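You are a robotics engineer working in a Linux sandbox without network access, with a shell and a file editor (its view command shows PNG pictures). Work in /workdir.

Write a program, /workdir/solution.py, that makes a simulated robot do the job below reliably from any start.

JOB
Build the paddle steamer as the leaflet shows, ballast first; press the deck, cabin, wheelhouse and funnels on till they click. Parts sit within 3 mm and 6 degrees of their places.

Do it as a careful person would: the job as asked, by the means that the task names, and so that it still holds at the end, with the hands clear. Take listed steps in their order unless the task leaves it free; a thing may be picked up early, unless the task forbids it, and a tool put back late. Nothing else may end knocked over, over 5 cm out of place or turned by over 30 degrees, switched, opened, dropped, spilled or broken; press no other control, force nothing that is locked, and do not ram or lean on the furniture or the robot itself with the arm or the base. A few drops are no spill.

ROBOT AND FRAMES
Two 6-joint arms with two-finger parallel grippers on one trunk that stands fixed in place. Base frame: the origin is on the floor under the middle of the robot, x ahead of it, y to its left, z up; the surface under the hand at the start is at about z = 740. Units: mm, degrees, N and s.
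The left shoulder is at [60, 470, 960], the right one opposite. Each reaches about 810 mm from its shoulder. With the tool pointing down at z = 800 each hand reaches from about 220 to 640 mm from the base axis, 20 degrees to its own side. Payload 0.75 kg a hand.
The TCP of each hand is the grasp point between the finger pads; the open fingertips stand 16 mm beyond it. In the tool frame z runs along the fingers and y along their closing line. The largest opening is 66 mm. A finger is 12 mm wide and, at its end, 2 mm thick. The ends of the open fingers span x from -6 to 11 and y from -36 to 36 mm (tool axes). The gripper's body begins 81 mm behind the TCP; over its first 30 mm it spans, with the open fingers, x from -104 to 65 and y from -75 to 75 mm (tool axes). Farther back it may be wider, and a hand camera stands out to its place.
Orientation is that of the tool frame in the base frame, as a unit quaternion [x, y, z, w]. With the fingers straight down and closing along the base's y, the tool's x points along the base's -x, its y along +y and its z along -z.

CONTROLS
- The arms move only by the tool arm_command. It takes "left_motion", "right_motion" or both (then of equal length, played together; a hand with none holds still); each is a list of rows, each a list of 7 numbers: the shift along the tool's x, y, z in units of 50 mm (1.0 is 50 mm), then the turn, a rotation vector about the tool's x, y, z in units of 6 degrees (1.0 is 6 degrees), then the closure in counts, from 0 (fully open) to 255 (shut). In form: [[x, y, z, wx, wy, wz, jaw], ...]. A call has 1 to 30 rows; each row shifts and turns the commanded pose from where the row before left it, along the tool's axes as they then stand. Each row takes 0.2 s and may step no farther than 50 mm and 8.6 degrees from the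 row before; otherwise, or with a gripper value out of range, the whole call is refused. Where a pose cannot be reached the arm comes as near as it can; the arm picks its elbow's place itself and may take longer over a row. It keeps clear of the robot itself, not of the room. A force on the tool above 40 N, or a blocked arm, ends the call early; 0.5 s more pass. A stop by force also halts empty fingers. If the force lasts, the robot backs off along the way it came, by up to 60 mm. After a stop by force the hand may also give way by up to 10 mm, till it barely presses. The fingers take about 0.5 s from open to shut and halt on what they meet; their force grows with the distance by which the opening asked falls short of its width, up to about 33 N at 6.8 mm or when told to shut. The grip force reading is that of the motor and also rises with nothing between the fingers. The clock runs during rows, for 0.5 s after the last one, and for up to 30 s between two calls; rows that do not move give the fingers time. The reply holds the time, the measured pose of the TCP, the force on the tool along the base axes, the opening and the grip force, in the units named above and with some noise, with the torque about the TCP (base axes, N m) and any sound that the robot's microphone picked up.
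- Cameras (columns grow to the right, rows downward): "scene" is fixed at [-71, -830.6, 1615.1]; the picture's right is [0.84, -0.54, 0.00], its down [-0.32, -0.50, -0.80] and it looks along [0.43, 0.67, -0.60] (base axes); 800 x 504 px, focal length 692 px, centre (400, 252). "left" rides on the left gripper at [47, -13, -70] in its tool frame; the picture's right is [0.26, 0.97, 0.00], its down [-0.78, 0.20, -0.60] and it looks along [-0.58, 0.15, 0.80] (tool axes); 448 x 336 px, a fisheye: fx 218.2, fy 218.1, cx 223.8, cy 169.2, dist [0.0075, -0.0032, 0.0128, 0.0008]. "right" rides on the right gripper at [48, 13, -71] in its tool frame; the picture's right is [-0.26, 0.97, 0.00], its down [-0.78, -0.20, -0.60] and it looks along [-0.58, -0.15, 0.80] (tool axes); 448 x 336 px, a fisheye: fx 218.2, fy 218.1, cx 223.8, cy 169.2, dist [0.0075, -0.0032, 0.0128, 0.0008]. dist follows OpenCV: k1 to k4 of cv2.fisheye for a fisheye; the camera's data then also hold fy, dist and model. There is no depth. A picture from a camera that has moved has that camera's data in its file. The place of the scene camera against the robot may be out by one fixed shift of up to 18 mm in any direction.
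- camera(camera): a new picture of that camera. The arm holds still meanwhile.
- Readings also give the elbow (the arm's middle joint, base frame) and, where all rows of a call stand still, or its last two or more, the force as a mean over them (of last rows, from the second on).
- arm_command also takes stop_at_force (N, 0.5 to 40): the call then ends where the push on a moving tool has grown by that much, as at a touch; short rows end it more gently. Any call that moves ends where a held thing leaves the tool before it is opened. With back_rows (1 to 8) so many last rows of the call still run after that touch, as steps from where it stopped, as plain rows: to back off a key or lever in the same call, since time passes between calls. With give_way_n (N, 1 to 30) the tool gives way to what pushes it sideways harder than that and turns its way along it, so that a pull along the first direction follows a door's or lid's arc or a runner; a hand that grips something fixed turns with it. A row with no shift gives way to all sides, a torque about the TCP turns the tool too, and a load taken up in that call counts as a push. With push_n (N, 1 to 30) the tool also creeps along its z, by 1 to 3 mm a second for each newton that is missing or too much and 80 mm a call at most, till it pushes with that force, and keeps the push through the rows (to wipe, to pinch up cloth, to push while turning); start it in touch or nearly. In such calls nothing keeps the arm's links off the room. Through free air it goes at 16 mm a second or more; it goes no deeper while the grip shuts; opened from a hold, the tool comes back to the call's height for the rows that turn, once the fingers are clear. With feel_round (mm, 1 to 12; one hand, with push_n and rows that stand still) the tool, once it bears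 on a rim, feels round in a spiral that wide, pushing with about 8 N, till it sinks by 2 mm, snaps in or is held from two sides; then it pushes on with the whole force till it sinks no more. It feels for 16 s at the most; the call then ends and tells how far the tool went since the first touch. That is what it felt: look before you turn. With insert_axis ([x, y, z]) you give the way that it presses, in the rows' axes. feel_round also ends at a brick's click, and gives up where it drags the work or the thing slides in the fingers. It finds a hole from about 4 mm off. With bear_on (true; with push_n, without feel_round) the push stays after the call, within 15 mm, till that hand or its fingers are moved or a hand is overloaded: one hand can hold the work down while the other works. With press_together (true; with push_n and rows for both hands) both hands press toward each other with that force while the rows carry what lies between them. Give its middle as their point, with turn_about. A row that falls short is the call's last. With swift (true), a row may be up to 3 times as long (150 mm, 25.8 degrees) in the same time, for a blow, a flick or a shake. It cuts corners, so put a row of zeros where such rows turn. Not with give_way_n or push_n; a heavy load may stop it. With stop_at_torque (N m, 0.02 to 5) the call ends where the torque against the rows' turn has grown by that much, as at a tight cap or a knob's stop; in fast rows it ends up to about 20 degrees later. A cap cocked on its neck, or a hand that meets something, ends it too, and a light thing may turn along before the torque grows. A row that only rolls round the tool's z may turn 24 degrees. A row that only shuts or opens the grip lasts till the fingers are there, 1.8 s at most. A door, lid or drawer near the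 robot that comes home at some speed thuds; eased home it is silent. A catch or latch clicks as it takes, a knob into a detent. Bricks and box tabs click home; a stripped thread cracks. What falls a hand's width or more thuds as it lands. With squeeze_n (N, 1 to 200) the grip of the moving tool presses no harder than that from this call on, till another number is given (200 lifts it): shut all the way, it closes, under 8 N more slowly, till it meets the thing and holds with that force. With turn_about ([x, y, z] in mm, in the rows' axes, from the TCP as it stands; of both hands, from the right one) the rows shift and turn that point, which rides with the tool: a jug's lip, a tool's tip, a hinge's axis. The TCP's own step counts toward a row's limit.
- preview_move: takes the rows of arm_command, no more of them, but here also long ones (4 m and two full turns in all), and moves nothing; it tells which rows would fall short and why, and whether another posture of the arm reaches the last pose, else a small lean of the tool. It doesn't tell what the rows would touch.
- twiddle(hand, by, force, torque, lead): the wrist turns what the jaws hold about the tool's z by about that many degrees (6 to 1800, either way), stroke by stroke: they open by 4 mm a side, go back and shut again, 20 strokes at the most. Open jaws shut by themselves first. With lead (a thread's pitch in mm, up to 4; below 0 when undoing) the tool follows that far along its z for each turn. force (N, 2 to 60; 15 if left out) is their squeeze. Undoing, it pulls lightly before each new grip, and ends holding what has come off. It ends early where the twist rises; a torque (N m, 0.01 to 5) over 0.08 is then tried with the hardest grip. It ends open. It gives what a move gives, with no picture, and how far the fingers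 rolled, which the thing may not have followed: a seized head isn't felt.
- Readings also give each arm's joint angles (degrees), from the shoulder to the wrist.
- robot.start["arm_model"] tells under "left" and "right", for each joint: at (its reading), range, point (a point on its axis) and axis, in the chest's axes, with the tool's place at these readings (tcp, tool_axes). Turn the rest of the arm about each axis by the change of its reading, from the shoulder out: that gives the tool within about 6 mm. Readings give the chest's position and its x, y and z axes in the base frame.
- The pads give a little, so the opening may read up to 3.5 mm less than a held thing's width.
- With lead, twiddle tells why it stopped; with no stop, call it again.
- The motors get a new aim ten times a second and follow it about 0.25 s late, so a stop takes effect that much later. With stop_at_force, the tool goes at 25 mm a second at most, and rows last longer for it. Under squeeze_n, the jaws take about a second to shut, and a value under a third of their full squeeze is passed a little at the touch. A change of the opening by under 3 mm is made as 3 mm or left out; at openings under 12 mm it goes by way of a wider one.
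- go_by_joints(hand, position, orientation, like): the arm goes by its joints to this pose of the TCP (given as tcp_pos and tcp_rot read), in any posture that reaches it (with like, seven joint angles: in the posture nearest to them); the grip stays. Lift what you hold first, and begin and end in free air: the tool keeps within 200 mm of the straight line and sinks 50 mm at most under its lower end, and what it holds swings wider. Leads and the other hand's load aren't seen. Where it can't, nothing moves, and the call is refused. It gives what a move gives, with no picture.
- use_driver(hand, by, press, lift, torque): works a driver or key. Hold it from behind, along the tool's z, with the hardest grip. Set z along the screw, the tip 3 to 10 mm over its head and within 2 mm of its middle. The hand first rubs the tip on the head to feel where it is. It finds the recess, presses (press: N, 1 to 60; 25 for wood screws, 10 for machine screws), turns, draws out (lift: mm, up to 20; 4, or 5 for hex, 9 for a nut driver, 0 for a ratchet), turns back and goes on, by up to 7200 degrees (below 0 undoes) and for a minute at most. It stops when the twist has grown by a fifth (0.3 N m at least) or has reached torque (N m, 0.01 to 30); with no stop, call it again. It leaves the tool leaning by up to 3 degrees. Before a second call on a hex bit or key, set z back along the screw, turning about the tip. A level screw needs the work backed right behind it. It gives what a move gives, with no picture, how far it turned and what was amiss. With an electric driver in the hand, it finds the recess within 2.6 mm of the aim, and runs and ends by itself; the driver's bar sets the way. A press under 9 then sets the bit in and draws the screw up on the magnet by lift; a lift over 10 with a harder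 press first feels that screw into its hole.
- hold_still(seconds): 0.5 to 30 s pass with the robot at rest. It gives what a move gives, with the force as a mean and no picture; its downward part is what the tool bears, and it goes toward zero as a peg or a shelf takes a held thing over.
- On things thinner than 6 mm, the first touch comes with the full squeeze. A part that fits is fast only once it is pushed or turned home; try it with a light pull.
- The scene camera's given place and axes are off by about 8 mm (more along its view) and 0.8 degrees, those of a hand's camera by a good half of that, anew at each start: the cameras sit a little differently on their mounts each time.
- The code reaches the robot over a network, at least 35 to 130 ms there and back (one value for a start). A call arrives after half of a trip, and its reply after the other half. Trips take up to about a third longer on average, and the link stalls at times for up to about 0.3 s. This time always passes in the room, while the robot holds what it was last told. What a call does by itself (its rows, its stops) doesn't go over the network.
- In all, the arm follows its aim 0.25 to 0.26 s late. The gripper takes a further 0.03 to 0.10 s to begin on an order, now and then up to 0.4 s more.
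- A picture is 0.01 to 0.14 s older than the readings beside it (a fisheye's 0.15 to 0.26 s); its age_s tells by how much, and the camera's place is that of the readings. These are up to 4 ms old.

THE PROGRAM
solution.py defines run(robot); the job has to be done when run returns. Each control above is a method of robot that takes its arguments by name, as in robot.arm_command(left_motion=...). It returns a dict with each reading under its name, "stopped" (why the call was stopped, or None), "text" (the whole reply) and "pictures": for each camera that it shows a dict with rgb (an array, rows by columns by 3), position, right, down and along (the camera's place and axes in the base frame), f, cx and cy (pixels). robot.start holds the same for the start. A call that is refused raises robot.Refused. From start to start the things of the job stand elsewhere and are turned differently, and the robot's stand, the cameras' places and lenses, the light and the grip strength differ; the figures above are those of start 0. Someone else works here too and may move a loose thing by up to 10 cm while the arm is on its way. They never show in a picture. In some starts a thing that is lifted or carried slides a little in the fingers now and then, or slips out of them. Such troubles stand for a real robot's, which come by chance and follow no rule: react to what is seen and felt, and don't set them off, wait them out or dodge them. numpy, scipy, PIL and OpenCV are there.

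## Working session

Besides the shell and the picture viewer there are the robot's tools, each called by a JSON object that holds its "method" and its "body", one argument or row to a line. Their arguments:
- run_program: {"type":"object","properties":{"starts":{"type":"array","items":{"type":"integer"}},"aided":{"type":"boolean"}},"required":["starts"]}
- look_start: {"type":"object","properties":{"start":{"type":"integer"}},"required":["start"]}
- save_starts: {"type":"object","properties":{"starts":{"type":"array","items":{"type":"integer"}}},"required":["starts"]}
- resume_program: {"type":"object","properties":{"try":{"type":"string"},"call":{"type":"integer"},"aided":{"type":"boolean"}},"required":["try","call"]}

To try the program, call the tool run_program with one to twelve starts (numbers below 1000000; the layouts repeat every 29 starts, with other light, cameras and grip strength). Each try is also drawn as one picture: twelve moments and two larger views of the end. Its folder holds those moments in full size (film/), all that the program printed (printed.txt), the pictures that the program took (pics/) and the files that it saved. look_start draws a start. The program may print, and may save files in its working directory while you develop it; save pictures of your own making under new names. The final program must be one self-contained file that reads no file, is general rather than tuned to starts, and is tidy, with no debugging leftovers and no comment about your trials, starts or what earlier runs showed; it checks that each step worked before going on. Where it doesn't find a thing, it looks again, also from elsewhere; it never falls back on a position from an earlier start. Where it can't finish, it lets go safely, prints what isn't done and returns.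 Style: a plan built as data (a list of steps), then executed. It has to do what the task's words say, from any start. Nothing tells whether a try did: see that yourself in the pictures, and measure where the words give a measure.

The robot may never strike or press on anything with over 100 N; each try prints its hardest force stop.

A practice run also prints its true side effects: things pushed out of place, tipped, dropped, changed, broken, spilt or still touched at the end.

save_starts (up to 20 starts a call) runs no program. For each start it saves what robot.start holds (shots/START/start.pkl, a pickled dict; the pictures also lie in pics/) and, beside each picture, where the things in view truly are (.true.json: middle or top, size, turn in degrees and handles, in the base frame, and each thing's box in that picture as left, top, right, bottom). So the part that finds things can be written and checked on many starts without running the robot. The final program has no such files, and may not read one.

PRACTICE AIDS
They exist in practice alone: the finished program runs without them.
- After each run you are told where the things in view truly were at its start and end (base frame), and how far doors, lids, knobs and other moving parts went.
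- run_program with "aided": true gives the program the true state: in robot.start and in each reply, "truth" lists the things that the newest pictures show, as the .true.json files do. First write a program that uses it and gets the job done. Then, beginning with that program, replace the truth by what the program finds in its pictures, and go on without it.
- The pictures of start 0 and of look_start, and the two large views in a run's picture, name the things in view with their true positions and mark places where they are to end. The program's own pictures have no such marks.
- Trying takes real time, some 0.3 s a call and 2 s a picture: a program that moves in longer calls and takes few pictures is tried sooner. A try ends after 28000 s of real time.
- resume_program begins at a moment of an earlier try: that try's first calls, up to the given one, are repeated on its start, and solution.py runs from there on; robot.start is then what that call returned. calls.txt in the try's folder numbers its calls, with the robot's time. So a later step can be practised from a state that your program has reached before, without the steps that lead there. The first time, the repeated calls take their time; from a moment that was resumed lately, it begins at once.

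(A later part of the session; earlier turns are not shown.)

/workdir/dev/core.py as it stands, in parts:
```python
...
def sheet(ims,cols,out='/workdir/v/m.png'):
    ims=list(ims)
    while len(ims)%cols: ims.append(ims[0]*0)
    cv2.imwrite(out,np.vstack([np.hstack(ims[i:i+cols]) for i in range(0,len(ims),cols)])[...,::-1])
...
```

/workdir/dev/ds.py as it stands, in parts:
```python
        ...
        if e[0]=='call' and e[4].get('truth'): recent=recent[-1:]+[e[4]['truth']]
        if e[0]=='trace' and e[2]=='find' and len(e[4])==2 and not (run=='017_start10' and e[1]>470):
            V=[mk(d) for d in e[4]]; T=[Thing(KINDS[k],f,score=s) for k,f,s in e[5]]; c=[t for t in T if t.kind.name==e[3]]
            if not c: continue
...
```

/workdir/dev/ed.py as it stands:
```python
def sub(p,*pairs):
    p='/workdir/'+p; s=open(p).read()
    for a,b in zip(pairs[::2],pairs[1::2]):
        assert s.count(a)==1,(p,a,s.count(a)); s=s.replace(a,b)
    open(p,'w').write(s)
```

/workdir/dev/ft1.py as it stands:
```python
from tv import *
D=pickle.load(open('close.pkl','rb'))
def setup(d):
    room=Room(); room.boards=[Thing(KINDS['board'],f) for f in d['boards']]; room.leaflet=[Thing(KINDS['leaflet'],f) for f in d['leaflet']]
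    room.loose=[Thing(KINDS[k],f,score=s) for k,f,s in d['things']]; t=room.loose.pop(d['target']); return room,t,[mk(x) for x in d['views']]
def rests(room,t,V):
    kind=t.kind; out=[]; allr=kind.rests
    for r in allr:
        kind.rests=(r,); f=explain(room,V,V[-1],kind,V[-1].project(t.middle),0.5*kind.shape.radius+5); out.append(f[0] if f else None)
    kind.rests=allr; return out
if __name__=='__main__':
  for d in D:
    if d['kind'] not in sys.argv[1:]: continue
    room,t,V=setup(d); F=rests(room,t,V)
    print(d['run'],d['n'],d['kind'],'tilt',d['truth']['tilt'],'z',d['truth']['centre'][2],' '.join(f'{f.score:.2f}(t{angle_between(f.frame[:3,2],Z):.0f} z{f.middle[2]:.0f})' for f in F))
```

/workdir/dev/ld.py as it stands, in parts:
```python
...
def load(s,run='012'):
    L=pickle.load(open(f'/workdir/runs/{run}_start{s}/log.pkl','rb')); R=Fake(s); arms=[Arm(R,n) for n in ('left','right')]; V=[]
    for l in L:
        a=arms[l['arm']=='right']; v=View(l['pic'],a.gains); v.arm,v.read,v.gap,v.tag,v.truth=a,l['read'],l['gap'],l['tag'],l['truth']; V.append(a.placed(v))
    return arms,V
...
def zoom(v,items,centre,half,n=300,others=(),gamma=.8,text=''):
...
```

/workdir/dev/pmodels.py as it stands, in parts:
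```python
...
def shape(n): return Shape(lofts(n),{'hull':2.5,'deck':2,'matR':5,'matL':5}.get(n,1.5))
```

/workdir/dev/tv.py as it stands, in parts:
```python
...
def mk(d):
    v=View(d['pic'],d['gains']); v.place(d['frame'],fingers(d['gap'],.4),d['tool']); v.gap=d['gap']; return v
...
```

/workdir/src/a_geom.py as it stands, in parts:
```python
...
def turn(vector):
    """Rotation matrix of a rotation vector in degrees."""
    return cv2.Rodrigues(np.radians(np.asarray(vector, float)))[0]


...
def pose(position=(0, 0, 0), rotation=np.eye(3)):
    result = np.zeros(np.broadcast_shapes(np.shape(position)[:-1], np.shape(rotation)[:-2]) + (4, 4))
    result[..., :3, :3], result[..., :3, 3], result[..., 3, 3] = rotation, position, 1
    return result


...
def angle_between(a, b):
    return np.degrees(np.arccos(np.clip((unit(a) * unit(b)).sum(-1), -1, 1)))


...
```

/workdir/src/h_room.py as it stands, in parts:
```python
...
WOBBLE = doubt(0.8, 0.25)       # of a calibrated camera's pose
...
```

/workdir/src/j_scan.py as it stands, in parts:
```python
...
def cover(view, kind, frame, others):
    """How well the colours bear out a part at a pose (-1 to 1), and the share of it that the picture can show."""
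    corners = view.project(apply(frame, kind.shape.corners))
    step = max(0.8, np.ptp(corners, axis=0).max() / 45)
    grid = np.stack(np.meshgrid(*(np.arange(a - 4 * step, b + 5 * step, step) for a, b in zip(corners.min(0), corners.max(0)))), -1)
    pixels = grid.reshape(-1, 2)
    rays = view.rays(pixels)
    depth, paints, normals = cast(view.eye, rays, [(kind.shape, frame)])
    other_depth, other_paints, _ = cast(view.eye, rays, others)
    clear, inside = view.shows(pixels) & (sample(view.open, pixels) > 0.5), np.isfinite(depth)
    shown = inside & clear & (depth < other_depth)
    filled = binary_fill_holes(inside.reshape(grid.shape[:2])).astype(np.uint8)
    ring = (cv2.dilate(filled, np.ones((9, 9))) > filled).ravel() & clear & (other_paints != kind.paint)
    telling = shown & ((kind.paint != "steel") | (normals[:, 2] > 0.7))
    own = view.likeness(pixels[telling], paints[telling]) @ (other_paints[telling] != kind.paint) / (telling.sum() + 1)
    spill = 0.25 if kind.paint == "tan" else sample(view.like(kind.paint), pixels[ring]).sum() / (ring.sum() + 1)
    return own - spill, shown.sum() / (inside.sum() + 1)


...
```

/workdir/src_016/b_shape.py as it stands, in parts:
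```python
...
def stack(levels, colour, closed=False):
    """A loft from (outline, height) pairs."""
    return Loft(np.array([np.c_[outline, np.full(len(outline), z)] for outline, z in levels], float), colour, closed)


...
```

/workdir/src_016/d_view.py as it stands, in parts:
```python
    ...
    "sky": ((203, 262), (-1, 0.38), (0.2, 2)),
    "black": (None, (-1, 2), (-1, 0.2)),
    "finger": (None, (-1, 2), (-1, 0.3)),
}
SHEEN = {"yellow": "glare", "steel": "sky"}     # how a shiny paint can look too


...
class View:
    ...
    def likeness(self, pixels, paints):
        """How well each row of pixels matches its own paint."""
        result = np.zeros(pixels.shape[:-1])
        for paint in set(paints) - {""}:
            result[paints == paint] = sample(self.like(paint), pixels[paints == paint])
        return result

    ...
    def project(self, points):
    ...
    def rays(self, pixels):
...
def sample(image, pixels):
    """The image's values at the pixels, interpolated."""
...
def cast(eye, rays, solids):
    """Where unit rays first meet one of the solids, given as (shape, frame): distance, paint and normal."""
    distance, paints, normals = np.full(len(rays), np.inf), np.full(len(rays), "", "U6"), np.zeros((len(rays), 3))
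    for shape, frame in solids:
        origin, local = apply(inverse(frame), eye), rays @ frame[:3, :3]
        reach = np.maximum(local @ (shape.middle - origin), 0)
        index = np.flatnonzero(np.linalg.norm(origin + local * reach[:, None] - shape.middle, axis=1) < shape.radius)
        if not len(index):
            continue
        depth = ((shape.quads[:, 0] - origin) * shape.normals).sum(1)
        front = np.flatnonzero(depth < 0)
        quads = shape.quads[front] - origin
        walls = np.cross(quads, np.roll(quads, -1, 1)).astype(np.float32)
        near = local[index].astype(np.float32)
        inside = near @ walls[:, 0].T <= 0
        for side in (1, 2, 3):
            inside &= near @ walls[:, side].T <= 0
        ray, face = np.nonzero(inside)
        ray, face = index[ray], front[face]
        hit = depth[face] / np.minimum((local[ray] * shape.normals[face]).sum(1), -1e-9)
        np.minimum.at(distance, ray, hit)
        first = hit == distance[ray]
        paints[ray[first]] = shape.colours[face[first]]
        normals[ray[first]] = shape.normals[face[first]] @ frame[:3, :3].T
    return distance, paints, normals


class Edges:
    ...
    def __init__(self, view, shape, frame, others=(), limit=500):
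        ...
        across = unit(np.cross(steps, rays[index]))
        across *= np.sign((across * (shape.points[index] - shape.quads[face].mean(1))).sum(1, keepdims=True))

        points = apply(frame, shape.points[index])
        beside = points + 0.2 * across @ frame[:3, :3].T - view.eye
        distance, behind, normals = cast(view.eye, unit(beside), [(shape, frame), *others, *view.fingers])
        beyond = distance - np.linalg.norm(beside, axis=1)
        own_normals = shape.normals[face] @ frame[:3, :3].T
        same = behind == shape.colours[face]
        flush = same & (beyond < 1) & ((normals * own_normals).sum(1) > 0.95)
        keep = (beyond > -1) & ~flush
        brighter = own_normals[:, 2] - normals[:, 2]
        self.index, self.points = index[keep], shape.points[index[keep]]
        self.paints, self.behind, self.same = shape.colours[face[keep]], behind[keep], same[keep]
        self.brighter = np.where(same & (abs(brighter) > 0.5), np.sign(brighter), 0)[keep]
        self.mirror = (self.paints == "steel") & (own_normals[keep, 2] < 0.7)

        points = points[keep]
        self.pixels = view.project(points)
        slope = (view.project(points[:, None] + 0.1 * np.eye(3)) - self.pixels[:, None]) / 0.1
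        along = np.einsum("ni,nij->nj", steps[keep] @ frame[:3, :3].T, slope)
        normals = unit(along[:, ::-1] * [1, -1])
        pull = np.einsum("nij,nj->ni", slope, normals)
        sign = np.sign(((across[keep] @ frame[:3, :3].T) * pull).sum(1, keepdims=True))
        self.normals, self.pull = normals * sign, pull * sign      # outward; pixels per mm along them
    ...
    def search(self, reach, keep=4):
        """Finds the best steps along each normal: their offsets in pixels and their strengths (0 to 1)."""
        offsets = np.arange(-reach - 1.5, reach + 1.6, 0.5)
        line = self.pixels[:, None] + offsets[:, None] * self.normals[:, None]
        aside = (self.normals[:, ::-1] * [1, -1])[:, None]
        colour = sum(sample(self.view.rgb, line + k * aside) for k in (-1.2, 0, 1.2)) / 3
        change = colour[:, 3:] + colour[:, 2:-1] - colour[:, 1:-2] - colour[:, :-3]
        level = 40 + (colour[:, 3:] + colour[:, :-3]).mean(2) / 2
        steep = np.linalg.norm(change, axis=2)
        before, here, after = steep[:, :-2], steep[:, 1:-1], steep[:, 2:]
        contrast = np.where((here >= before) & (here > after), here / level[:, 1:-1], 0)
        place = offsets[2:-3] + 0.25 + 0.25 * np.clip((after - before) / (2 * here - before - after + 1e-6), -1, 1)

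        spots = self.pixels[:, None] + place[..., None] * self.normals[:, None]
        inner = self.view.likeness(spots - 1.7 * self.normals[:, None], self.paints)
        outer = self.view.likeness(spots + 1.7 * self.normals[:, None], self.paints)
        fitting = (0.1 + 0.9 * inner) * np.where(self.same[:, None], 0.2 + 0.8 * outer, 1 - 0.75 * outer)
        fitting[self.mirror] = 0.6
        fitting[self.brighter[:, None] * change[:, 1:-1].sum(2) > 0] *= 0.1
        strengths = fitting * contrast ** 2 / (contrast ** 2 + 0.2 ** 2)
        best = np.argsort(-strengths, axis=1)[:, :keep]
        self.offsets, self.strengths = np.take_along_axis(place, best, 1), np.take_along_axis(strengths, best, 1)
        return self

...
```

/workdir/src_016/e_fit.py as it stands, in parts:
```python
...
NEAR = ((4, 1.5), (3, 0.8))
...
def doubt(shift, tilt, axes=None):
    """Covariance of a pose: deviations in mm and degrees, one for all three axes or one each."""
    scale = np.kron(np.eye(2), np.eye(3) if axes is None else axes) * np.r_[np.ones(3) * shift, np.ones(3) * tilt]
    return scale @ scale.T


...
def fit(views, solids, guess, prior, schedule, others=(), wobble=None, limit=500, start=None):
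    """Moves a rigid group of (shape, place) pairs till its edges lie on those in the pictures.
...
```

```bash
cd /workdir/dev && cat > ft2.py <<'E'
from ft1 import *
for d in D:
    if d['kind']!='funnel top' or d['truth']['tilt']: continue
    room,t,V=setup(d); f=rests(room,t,V)[0]; txt=''
    for v in V:
        c=v.project(f.middle); px=c+np.mgrid[-35:35:.7,-35:35:.7].reshape(2,-1).T; dist,p,nn=cast(v.eye,v.rays(px),[f.solid]); hit=v.eye+v.rays(px)*np.nan_to_num(dist,posinf=0)[:,None]
        r=np.linalg.norm((hit-f.middle)[:,:2],axis=1); hsv=np.stack([sample(ch,px) for ch in v.hsv],1)
        for name,m in (('rim',(nn[:,2]>.7)&(abs(r-9.6)<.6)),('out',(p!='')&(nn[:,2]<.3)&(r>10)),('in',(p!='')&(nn[:,2]<.3)&(r<9)),('bg',np.linalg.norm(px-c,axis=1)>32)):
            if m.sum()>5: txt+=f" {name} s{np.percentile(hsv[m,1],[20,80]).round(2)} v{np.percentile(hsv[m,2],[20,80]).round(2)}" if name!='bg' else f" bg {np.median(hsv[m,1]):.2f} {np.median(hsv[m,2]):.2f}"
        txt+='\n'+' '*16
    print(d['run'],d['n'],txt.rstrip())
E
python ft2.py
```

```text
016_start2 734  rim s[0.52 0.81] v[0.06 0.11] out s[0.67 0.88] v[0.17 0.3 ] in s[0.8  0.93] v[0.04 0.09] bg 0.55 0.50
                 rim s[0.6  0.75] v[0.06 0.11] out s[0.72 0.88] v[0.18 0.27] in s[0.83 0.95] v[0.03 0.08] bg 0.55 0.48
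016_start2 761  rim s[0.21 0.69] v[0.1  0.15] out s[0.78 0.91] v[0.18 0.25] in s[0.75 0.93] v[0.05 0.08] bg 0.50 0.50
                 rim s[0.53 0.71] v[0.07 0.12] out s[0.63 0.83] v[0.21 0.32] in s[0.8  0.94] v[0.02 0.09] bg 0.55 0.51
017_start16 687  rim s[0.21 0.46] v[0.14 0.27] out s[0.54 0.79] v[0.26 0.5 ] in s[0.61 0.94] v[0.06 0.14] bg 0.47 0.69
                 rim s[0.25 0.5 ] v[0.12 0.22] out s[0.54 0.75] v[0.28 0.49] in s[0.73 0.94] v[0.06 0.15] bg 0.48 0.71
017_start16 775  rim s[0.34 0.49] v[0.13 0.37] out s[0.49 0.64] v[0.21 0.36] in s[0.3  0.88] v[0.08 0.13] bg 0.48 0.78
                 rim s[0.11 0.56] v[0.17 0.27] out s[0.59 0.82] v[0.25 0.41] in s[0.68 0.96] v[0.05 0.13] bg 0.45 0.69
019_start10 107  rim s[0.51 0.62] v[0.09 0.18] out s[0.62 0.75] v[0.27 0.4 ] in s[0.79 0.94] v[0.06 0.13] bg 0.52 0.60
                 rim s[0.45 0.64] v[0.08 0.2 ] out s[0.63 0.74] v[0.26 0.42] in s[0.76 0.94] v[0.06 0.12] bg 0.53 0.60
019_start13 101  rim s[0.24 0.54] v[0.18 0.33] out s[0.54 0.63] v[0.28 0.44] in s[0.69 0.93] v[0.05 0.11] bg 0.45 0.71
                 rim s[0.4  0.48] v[0.14 0.28] out s[0.58 0.73] v[0.23 0.34] in s[0.46 0.91] v[0.06 0.12] bg 0.47 0.69
019_start13 107  rim s[0.36 0.45] v[0.16 0.25] out s[0.55 0.69] v[0.25 0.38] in s[0.5  0.91] v[0.06 0.13] bg 0.48 0.68
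                 rim s[0.31 0.66] v[0.13 0.38] out s[0.49 0.61] v[0.31 0.54] in s[0.63 0.91] v[0.08 0.14] bg 0.46 0.69
019_start13 156  rim s[0.31 0.42] v[0.17 0.26] out s[0.57 0.69] v[0.27 0.39] in s[0.47 0.88] v[0.09 0.14] bg 0.47 0.72
                 rim s[0.28 0.73] v[0.12 0.31] out s[0.53 0.58] v[0.36 0.43] in s[0.73 0.89] v[0.1  0.14] bg 0.46 0.68
019_start15 217  rim s[0.29 0.43] v[0.12 0.25] out s[0.56 0.7 ] v[0.22 0.35] in s[0.36 0.86] v[0.06 0.12] bg 0.48 0.62
                 rim s[0.17 0.64] v[0.12 0.3 ] out s[0.55 0.6 ] v[0.37 0.44] in s[0.59 0.89] v[0.09 0.14] bg 0.46 0.64
019_start15 223  rim s[0.18 0.57] v[0.14 0.33] out s[0.53 0.66] v[0.36 0.5 ] in s[0.6  0.89] v[0.11 0.17] bg 0.46 0.71
                 rim s[0.22 0.41] v[0.13 0.33] out s[0.56 0.71] v[0.22 0.35] in s[0.25 0.82] v[0.08 0.14] bg 0.48 0.68
019_start15 273  rim s[0.16 0.36] v[0.14 0.29] out s[0.52 0.69] v[0.21 0.32] in s[0.18 0.88] v[0.07 0.12] bg 0.49 0.61
                 rim s[0.15 0.62] v[0.14 0.32] out s[0.57 0.64] v[0.36 0.43] in s[0.58 0.9 ] v[0.11 0.15] bg 0.47 0.67
019_start17 155  rim s[0.07 0.2 ] v[0.17 0.27] out s[0.63 0.82] v[0.18 0.25] in s[0.12 0.85] v[0.04 0.1 ] bg 0.48 0.52
                 rim s[0.31 0.5 ] v[0.09 0.15] out s[0.62 0.75] v[0.2  0.31] in s[0.51 0.88] v[0.04 0.07] bg 0.51 0.51
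019_start20 93  rim s[0.11 0.38] v[0.14 0.39] out s[0.12 0.38] v[0.16 0.2 ] in s[0.07 0.38] v[0.07 0.21] bg 0.46 0.66
                 rim s[0.08 0.24] v[0.17 0.4 ] out s[0.64 0.94] v[0.08 0.25] in s[0.4  0.87] v[0.01 0.07] bg 0.42 0.61
019_start4 115  rim s[0.25 0.5 ] v[0.12 0.19] out s[0.45 0.53] v[0.21 0.29] in s[0.35 0.81] v[0.06 0.09] bg 0.50 0.62
                 rim s[0.21 0.42] v[0.14 0.18] out s[0.66 0.95] v[0.13 0.26] in s[0.63 0.95] v[0.03 0.06] bg 0.49 0.66
019_start9 136  rim s[0.37 0.5 ] v[0.13 0.18] out s[0.63 0.79] v[0.25 0.38] in s[0.62 0.94] v[0.05 0.12] bg 0.51 0.58
                 rim s[0.28 0.47] v[0.15 0.22] out s[0.64 0.76] v[0.24 0.34] in s[0.51 0.92] v[0.06 0.13] bg 0.50 0.56
```

```bash
cd /workdir/dev && python ft1.py ballast > a.txt; cat > e1.py <<'E'
from ed import sub
sub('src/d_view.py',
'''    "black": (None, (-1, 2), (-1, 0.2)),
''','''    "black": (None, (-1, 2), (-1, 0.2)),
    "slate": (None, (-1, 0.4), (-1, 0.47)),
''',
'''SHEEN = {"yellow": "glare", "steel": "sky"}     # how a shiny paint can look too
''','''SHEEN = {"yellow": "glare", "steel": "sky", "black": "slate"}     # how a shiny paint can look too


def gloss(paints, normals):
    """Steel and black show their own colour only where they face up; elsewhere they mirror what they stand on."""
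    return np.where(np.isin(paints, ("steel", "black")) & (normals[:, 2] < 0.7), "mirror", paints)
''',
'set(paints) - {""}','set(paints) - {"", "mirror"}',
'    return distance, paints, normals','    return distance, gloss(paints, normals), normals',
'''        same = behind == shape.colours[face]
''','''        paints = gloss(shape.colours[face], own_normals)
        same = behind == paints
''',
'shape.colours[face[keep]], behind[keep]','paints[keep], behind[keep]',
'''        self.mirror = (self.paints == "steel") & (own_normals[keep, 2] < 0.7)
''','',
'''        outer = self.view.likeness(spots + 1.7 * self.normals[:, None], self.paints)
''','''        outer = self.view.likeness(spots + 1.7 * self.normals[:, None], np.where(self.behind == "mirror", "", self.paints))
''',
'fitting[self.mirror] = 0.6','fitting[self.paints == "mirror"] = 0.6')
sub('src/j_scan.py','depth, paints, normals = cast','depth, paints, _ = cast','''((kind.paint != "steel") | (normals[:, 2] > 0.7))''','''(paints != "mirror")''')
E
python e1.py; python ft1.py "funnel top"; python ft1.py ballast > b.txt; paste a.txt b.txt | cut -c1-220
```

```text
016_start2 734 funnel top tilt 0 z 755.0 1.41(t0 z755) 1.19(t90 z759)
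016_start2 761 funnel top tilt 0 z 755.0 1.41(t0 z755) 1.23(t90 z759)
017_start16 658 funnel top tilt 28 z 752.0 1.29(t26 z749) 1.23(t62 z752)
017_start16 687 funnel top tilt 0 z 755.0 1.31(t0 z755) 1.19(t90 z759)
017_start16 775 funnel top tilt 0 z 755.0 1.33(t0 z755) 1.05(t90 z759)
019_start10 107 funnel top tilt 0 z 755.0 1.10(t0 z755) 1.20(t90 z759)
019_start13 101 funnel top tilt 0 z 755.0 1.22(t0 z755) 1.18(t90 z759)
019_start13 107 funnel top tilt 0 z 755.0 1.14(t0 z755) 1.17(t90 z759)
019_start13 156 funnel top tilt 0 z 755.0 1.14(t0 z755) 0.94(t90 z759)
019_start15 217 funnel top tilt 0 z 755.0 1.12(t0 z755) 1.10(t90 z759)
019_start15 223 funnel top tilt 0 z 755.0 1.19(t0 z755) 1.07(t90 z759)
019_start15 273 funnel top tilt 0 z 755.0 1.19(t0 z755) 1.14(t90 z759)
019_start17 155 funnel top tilt 0 z 755.0 1.26(t0 z755) 1.07(t90 z759)
019_start20 93 funnel top tilt 0 z 755.0 1.40(t0 z756) 1.13(t90 z759)
019_start4 115 funnel top tilt 0 z 755.0 1.36(t0 z755) 1.24(t90 z759)
019_start9 136 funnel top tilt 0 z 755.0 1.24(t0 z755) 1.21(t90 z759)
016_start10 103 ballast tilt 0 z 758.0 1.31(t0 z757) 1.31(t90 z757) 0.82(t90 z763)	016_start10 103 ballast tilt 0 z 758.0 1.36(t0 z757) 1.36(t90 z757) 0.94(t90 z763)
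016_start10 131 ballast tilt 0 z 758.0 1.33(t0 z758) 1.33(t90 z758) 0.91(t90 z763)	016_start10 131 ballast tilt 0 z 758.0 1.41(t0 z757) 1.40(t90 z757) 0.95(t90 z763)
016_start14 104 ballast tilt 0 z 758.0 1.28(t0 z758) 1.28(t90 z758) 0.87(t90 z763)	016_start14 104 ballast tilt 0 z 758.0 1.37(t0 z758) 1.37(t90 z758) 1.01(t90 z762)
016_start14 132 ballast tilt 0 z 758.0 1.29(t0 z758) 1.29(t90 z758) 0.57(t90 z763)	016_start14 132 ballast tilt 0 z 758.0 1.36(t0 z758) 1.36(t90 z758) 0.63(t90 z763)
016_start16 105 ballast tilt 90 z 750.0 1.38(t0 z750) 1.38(t90 z750) 0.99(t90 z754)	016_start16 105 ballast tilt 90 z 750.0 1.43(t0 z750) 1.43(t90 z750) 0.89(t90 z755)
016_start16 151 ballast tilt 0 z 758.0 1.29(t0 z758) 1.29(t90 z758) 0.93(t90 z763)	016_start16 151 ballast tilt 0 z 758.0 1.37(t0 z758) 1.38(t90 z758) 0.96(t90 z763)
016_start2 105 ballast tilt 0 z 758.0 1.32(t0 z758) 1.32(t90 z758) 1.05(t90 z762)	016_start2 105 ballast tilt 0 z 758.0 1.39(t0 z758) 1.39(t90 z758) 1.01(t90 z762)
016_start2 134 ballast tilt 0 z 758.0 1.28(t0 z758) 1.28(t90 z758) 0.85(t90 z763)	016_start2 134 ballast tilt 0 z 758.0 1.37(t0 z758) 1.38(t90 z758) 0.91(t90 z762)
016_start3 99 ballast tilt 0 z 750.0 1.40(t0 z750) 1.40(t90 z750) 1.03(t90 z755)	016_start3 99 ballast tilt 0 z 750.0 1.44(t0 z749) 1.44(t90 z749) 1.01(t90 z755)
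016_start3 164 ballast tilt 0 z 758.0 1.28(t0 z758) 1.28(t90 z758) 1.24(t90 z763)	016_start3 164 ballast tilt 0 z 758.0 1.38(t0 z758) 1.38(t90 z758) 1.12(t90 z763)
016_start8 109 ballast tilt 22 z 756.0 1.13(t22 z754) 1.14(t103 z754) 1.04(t63 z757)	016_start8 109 ballast tilt 22 z 756.0 1.25(t22 z754) 1.25(t104 z754) 1.01(t81 z756)
016_start8 138 ballast tilt 0 z 758.0 1.25(t0 z758) 1.25(t90 z758) 1.04(t90 z763)	016_start8 138 ballast tilt 0 z 758.0 1.32(t0 z757) 1.32(t90 z757) 0.99(t90 z763)
017_start10 103 ballast tilt 0 z 758.0 1.31(t0 z758) 1.33(t90 z758) 0.82(t90 z763)	017_start10 103 ballast tilt 0 z 758.0 1.37(t0 z757) 1.37(t90 z757) 0.96(t90 z763)
017_start10 130 ballast tilt 0 z 758.0 1.34(t0 z758) 1.34(t90 z758) 0.90(t90 z763)	017_start10 130 ballast tilt 0 z 758.0 1.41(t0 z757) 1.41(t90 z757) 0.96(t90 z763)
017_start16 104 ballast tilt 90 z 750.0 1.40(t0 z750) 1.40(t92 z752) 1.03(t90 z754)	017_start16 104 ballast tilt 90 z 750.0 1.44(t0 z750) 1.44(t90 z750) 0.88(t90 z755)
017_start16 123 ballast tilt 90 z 750.0 1.44(t0 z750) 1.44(t90 z750) 1.19(t90 z755)	017_start16 123 ballast tilt 90 z 750.0 1.48(t0 z750) 1.49(t90 z750) 1.13(t90 z755)
017_start16 143 ballast tilt 0 z 750.0 1.37(t0 z750) 1.37(t90 z750) 1.00(t90 z755)	017_start16 143 ballast tilt 0 z 750.0 1.38(t0 z750) 1.38(t90 z750) 1.01(t90 z754)
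017_start16 167 ballast tilt 0 z 758.0 1.25(t0 z758) 1.25(t90 z758) 1.06(t90 z763)	017_start16 167 ballast tilt 0 z 758.0 1.34(t0 z757) 1.31(t90 z757) 1.00(t90 z763)
019_start9 144 ballast tilt 0 z 758.0 1.35(t0 z758) 1.35(t90 z758) 0.95(t90 z763)	019_start9 144 ballast tilt 0 z 758.0 1.38(t0 z758) 1.38(t90 z758) 0.95(t90 z763)
```

```bash
cd /workdir/dev && python - <<'E'
s=open('ds.py').read()
s=s.replace("not (run=='017_start10' and e[1]>470)","not (run=='017_start10' and 470<e[1]<700)").replace("            V=[mk(d)","            if run=='017_start10' and e[1]>700: boards=[pose([433,-351,740],turn(Z*-128))]\n            V=[mk(d)")
open('ds.py','w').write(s)
E
python ds.py; cat > ft3.py <<'E'
from ft1 import *
ims=[]
for d in D:
    if d['kind']!='funnel top': continue
    room,t,V=setup(d); F=rests(room,t,V); txt=''
    for f in F:
        g=fit(V,[(f.kind.shape,pose())],f.frame,doubt(.1,.1),NEAR,[],WOBBLE); txt+=f" | {f.score:.2f} q{g.quality:.2f} c{np.mean([cover(v,f.kind,f.frame,[])[0] for v in V]):.2f} t{angle_between(f.frame[:3,2],Z):.0f}"
    print(d['run'],d['n'],'tilt',d['truth']['tilt'],d['truth']['centre'][2],txt)
    if (d['truth']['tilt']>50 and len(ims)<8) or (F[1].score>F[0].score-.03 and not d['truth']['tilt']): ims+=[zoom(v,[f.solid],f.middle,24,230,gamma=.6,text=f"{d['n']} {f.score:.2f}") for f in F for v in V]
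sheet(ims[:32],8)
E
python ft3.py
```

```text
Counter({'barrel': 41, 'funnel top': 35, 'funnel': 32, 'mast': 27, 'lifebuoy': 21, 'ballast': 19, 'deck': 17, 'hull': 16, 'cabin': 11, 'wheel': 8, 'wheelhouse': 8, 'pennant': 6})
016_start2 734 tilt 0 755.0  | 1.41 q0.53 c0.88 t0 | 1.19 q0.33 c0.85 t90
016_start2 761 tilt 0 755.0  | 1.41 q0.56 c0.84 t0 | 1.23 q0.35 c0.88 t90
017_start10 702 tilt 0 755.0  | 1.11 q0.38 c0.73 t0 | 1.18 q0.27 c0.91 t90
017_start10 718 tilt 0 755.0  | 1.12 q0.39 c0.74 t0 | 1.17 q0.29 c0.88 t90
017_start10 739 tilt 90 759.0  | 0.89 q0.25 c0.64 t0 | 1.32 q0.43 c0.89 t90
017_start10 745 tilt 0 755.0  | 1.11 q0.38 c0.73 t0 | 1.22 q0.31 c0.92 t90
017_start10 751 tilt 90 759.0  | 0.68 q0.20 c0.48 t0 | 1.34 q0.46 c0.88 t90
017_start10 757 tilt 90 759.0  | 0.74 q0.21 c0.53 t0 | 1.33 q0.46 c0.88 t90
017_start10 763 tilt 90 759.0  | 0.71 q0.21 c0.50 t0 | 1.34 q0.46 c0.89 t90
017_start10 769 tilt 0 755.0  | 1.08 q0.39 c0.68 t0 | 1.11 q0.26 c0.86 t90
017_start10 775 tilt 90 759.0  | 0.92 q0.24 c0.68 t0 | 1.33 q0.43 c0.90 t90
017_start10 781 tilt 90 759.0  | 0.92 q0.24 c0.68 t0 | 1.35 q0.44 c0.91 t90
017_start10 791 tilt 90 759.0  | 0.94 q0.24 c0.70 t0 | 1.36 q0.43 c0.93 t90
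017_start10 804 tilt 90 759.0  | 0.87 q0.23 c0.64 t0 | 1.30 q0.43 c0.87 t90
017_start10 811 tilt 0 755.0  | 1.19 q0.45 c0.72 t0 | 1.06 q0.27 c0.80 t90
017_start10 822 tilt 0 755.0  | 1.11 q0.43 c0.68 t0 | 1.19 q0.29 c0.90 t90
017_start10 828 tilt 90 759.0  | 0.93 q0.25 c0.69 t0 | 1.33 q0.43 c0.91 t90
017_start10 834 tilt 0 755.0  | 1.19 q0.47 c0.73 t0 | 1.18 q0.28 c0.90 t90
017_start10 840 tilt 90 759.0  | 0.94 q0.25 c0.69 t0 | 1.34 q0.44 c0.90 t90
017_start10 847 tilt 0 755.0  | 1.19 q0.45 c0.73 t0 | 1.11 q0.29 c0.83 t90
017_start10 867 tilt 90 759.0  | 0.90 q0.24 c0.66 t0 | 1.36 q0.46 c0.90 t90
017_start16 658 tilt 28 752.0  | 1.29 q0.56 c0.77 t26 | 1.23 q0.39 c0.88 t62
017_start16 687 tilt 0 755.0  | 1.31 q0.58 c0.72 t0 | 1.19 q0.33 c0.85 t90
017_start16 775 tilt 0 755.0  | 1.33 q0.60 c0.74 t0 | 1.05 q0.31 c0.73 t90
019_start10 107 tilt 0 755.0  | 1.10 q0.37 c0.72 t0 | 1.20 q0.30 c0.91 t90
019_start13 101 tilt 0 755.0  | 1.22 q0.52 c0.70 t0 | 1.18 q0.31 c0.87 t90
019_start13 107 tilt 0 755.0  | 1.14 q0.50 c0.64 t0 | 1.17 q0.33 c0.84 t90
019_start13 156 tilt 0 755.0  | 1.14 q0.53 c0.61 t0 | 0.94 q0.29 c0.64 t90
019_start15 217 tilt 0 755.0  | 1.12 q0.43 c0.68 t0 | 1.10 q0.27 c0.83 t90
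019_start15 223 tilt 0 755.0  | 1.19 q0.45 c0.74 t0 | 1.07 q0.29 c0.79 t90
019_start15 273 tilt 0 755.0  | 1.19 q0.47 c0.72 t0 | 1.14 q0.27 c0.87 t90
019_start17 155 tilt 0 755.0  | 1.26 q0.46 c0.80 t0 | 1.07 q0.29 c0.79 t90
019_start20 93 tilt 0 755.0  | 1.40 q0.64 c0.76 t0 | 1.13 q0.40 c0.75 t90
019_start4 115 tilt 0 755.0  | 1.36 q0.61 c0.74 t0 | 1.24 q0.40 c0.86 t90
019_start9 136 tilt 0 755.0  | 1.24 q0.52 c0.72 t0 | 1.21 q0.33 c0.88 t90
```

View /workdir/v/m.png

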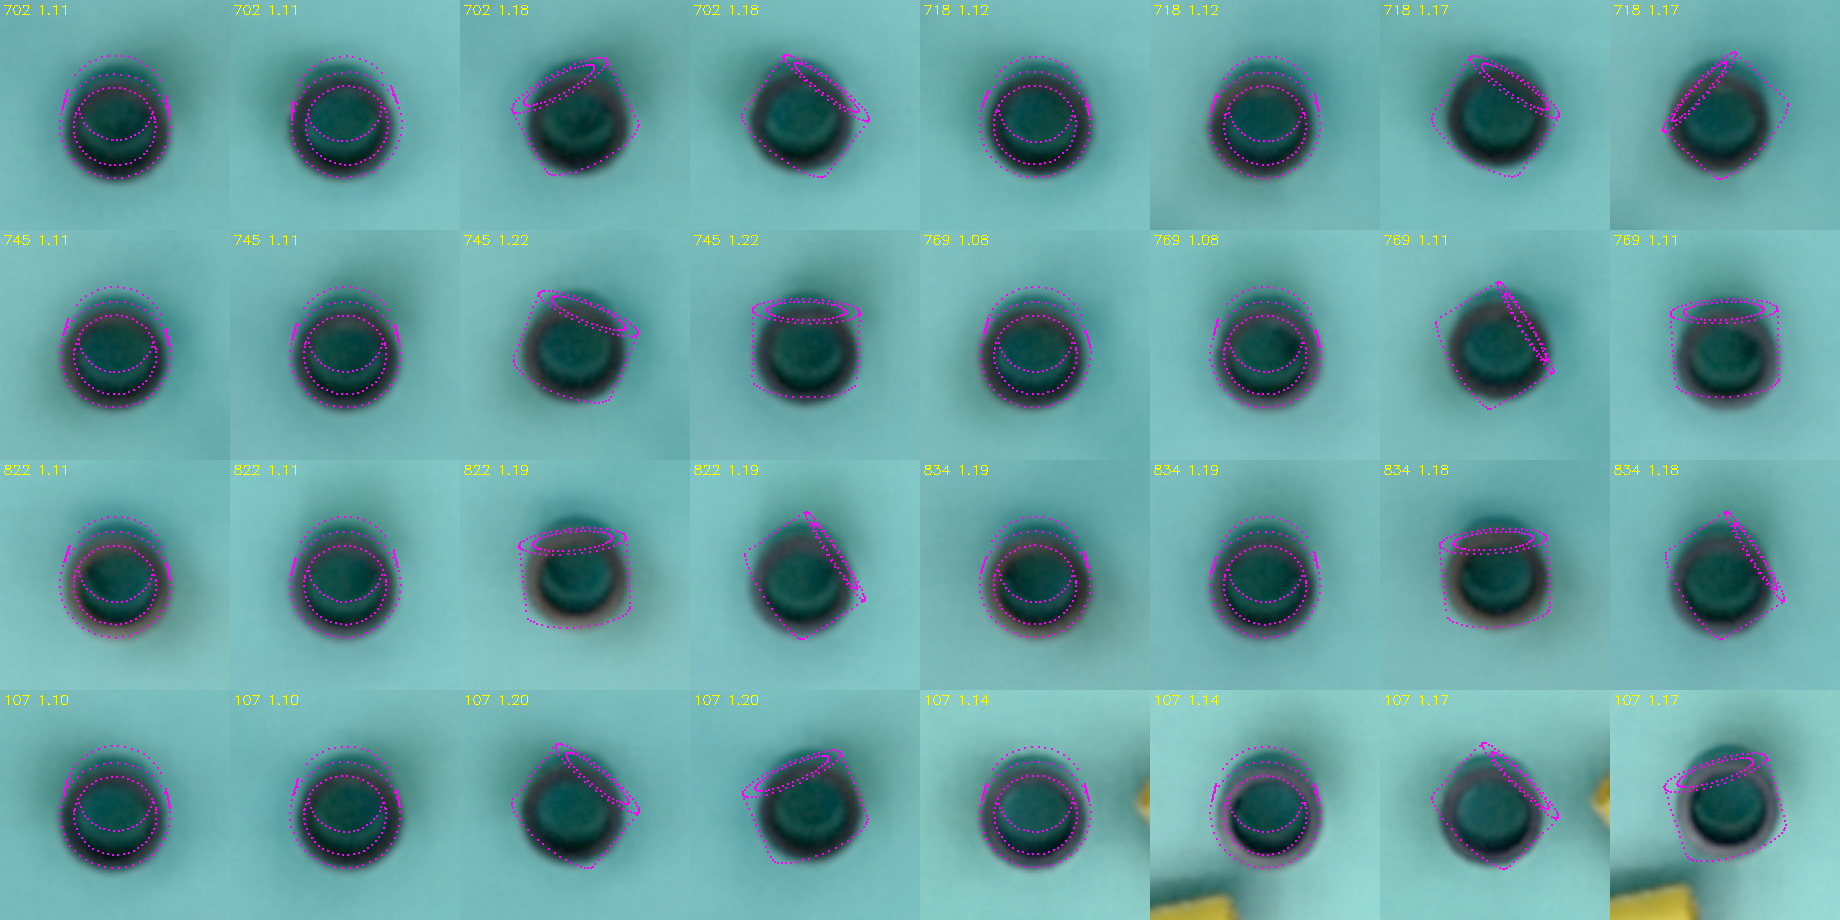

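```bash
cd /workdir/dev && cat > ft4.py <<'E'
from ft1 import *
ims=[]
for d in D:
    if d['kind'] not in sys.argv[1:]: continue
    room,t,V=setup(d); F=rests(room,t,V); txt=''
    for f in F:
        g=fit(V,[(f.kind.shape,pose())],f.frame,doubt(.1,.1),NEAR,[],WOBBLE); txt+=f" | {f.score:.2f} q{g.quality:.2f} t{angle_between(f.frame[:3,2],Z):.0f}"
    print(d['run'],d['n'],d['kind'],'tilt',d['truth']['tilt'],d['truth']['centre'][2],txt)
    if d['kind']=='pennant': ims+=[zoom(v,[f.solid] if f else [],F[0].middle,26,230,gamma=.6,text=f"{d['n']} {f and f.score or 0:.2f}") for f in (None,F[0],F[1]) for v in V]
if ims: sheet(ims[:36],6)
E
python ft4.py pennant; python - <<'E'
import pickle,collections
A=pickle.load(open('/workdir/allt.pkl','rb')); C=collections.defaultdict(collections.Counter)
for s in (A if isinstance(A,dict) else range(len(A))):
    for t in A[s]:
        if 'tilt' in t: C[t['name']][t['tilt']]+=1
for k,v in C.items(): print(k,dict(v))
E
```

```text
016_start2 789 pennant tilt 0 759.0  | 1.49 q0.66 t0 | 1.39 q0.65 t180 | 0.67 q0.22 t82 | 0.63 q0.22 t82
017_start16 807 pennant tilt 0 751.0  | 1.03 q0.45 t0 | 0.97 q0.45 t180 | 0.44 q0.16 t82 | 0.44 q0.15 t82
019_start15 158 pennant tilt 0 751.0  | 0.90 q0.30 t0 | 0.83 q0.30 t180 | 0.39 q0.14 t82 | 0.41 q0.09 t82
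019_start15 211 pennant tilt 0 751.0  | 0.86 q0.32 t0 | 0.71 q0.31 t180 | 0.49 q0.15 t82 | 0.38 q0.12 t82
019_start17 149 pennant tilt 0 751.0  | 1.09 q0.44 t0 | 1.06 q0.44 t180 | 0.62 q0.27 t82 | 0.55 q0.22 t82
019_start5 92 pennant tilt 0 751.0  | 1.17 q0.50 t0 | 1.04 q0.50 t180 | 0.57 q0.21 t82 | 0.55 q0.20 t82
toy steamer hull {0: 29}
ballast block {0: 51, 22: 1, 90: 4, 18: 1, 23: 1}
paddle wheel {3: 28, 34: 1}
funnel top {0: 54, 29: 3, 28: 1}
toy lifebuoy {0: 58}
toy barrel {0: 52, 90: 5}
toy mast {0: 29}
toy pennant {0: 26, 90: 3}
steamer deck {0: 29}
steamer cabin {0: 28, 11: 1}
wheelhouse {0: 26, 17: 1, 19: 1, 14: 1}
steamer funnel {90: 26, 0: 4}
```

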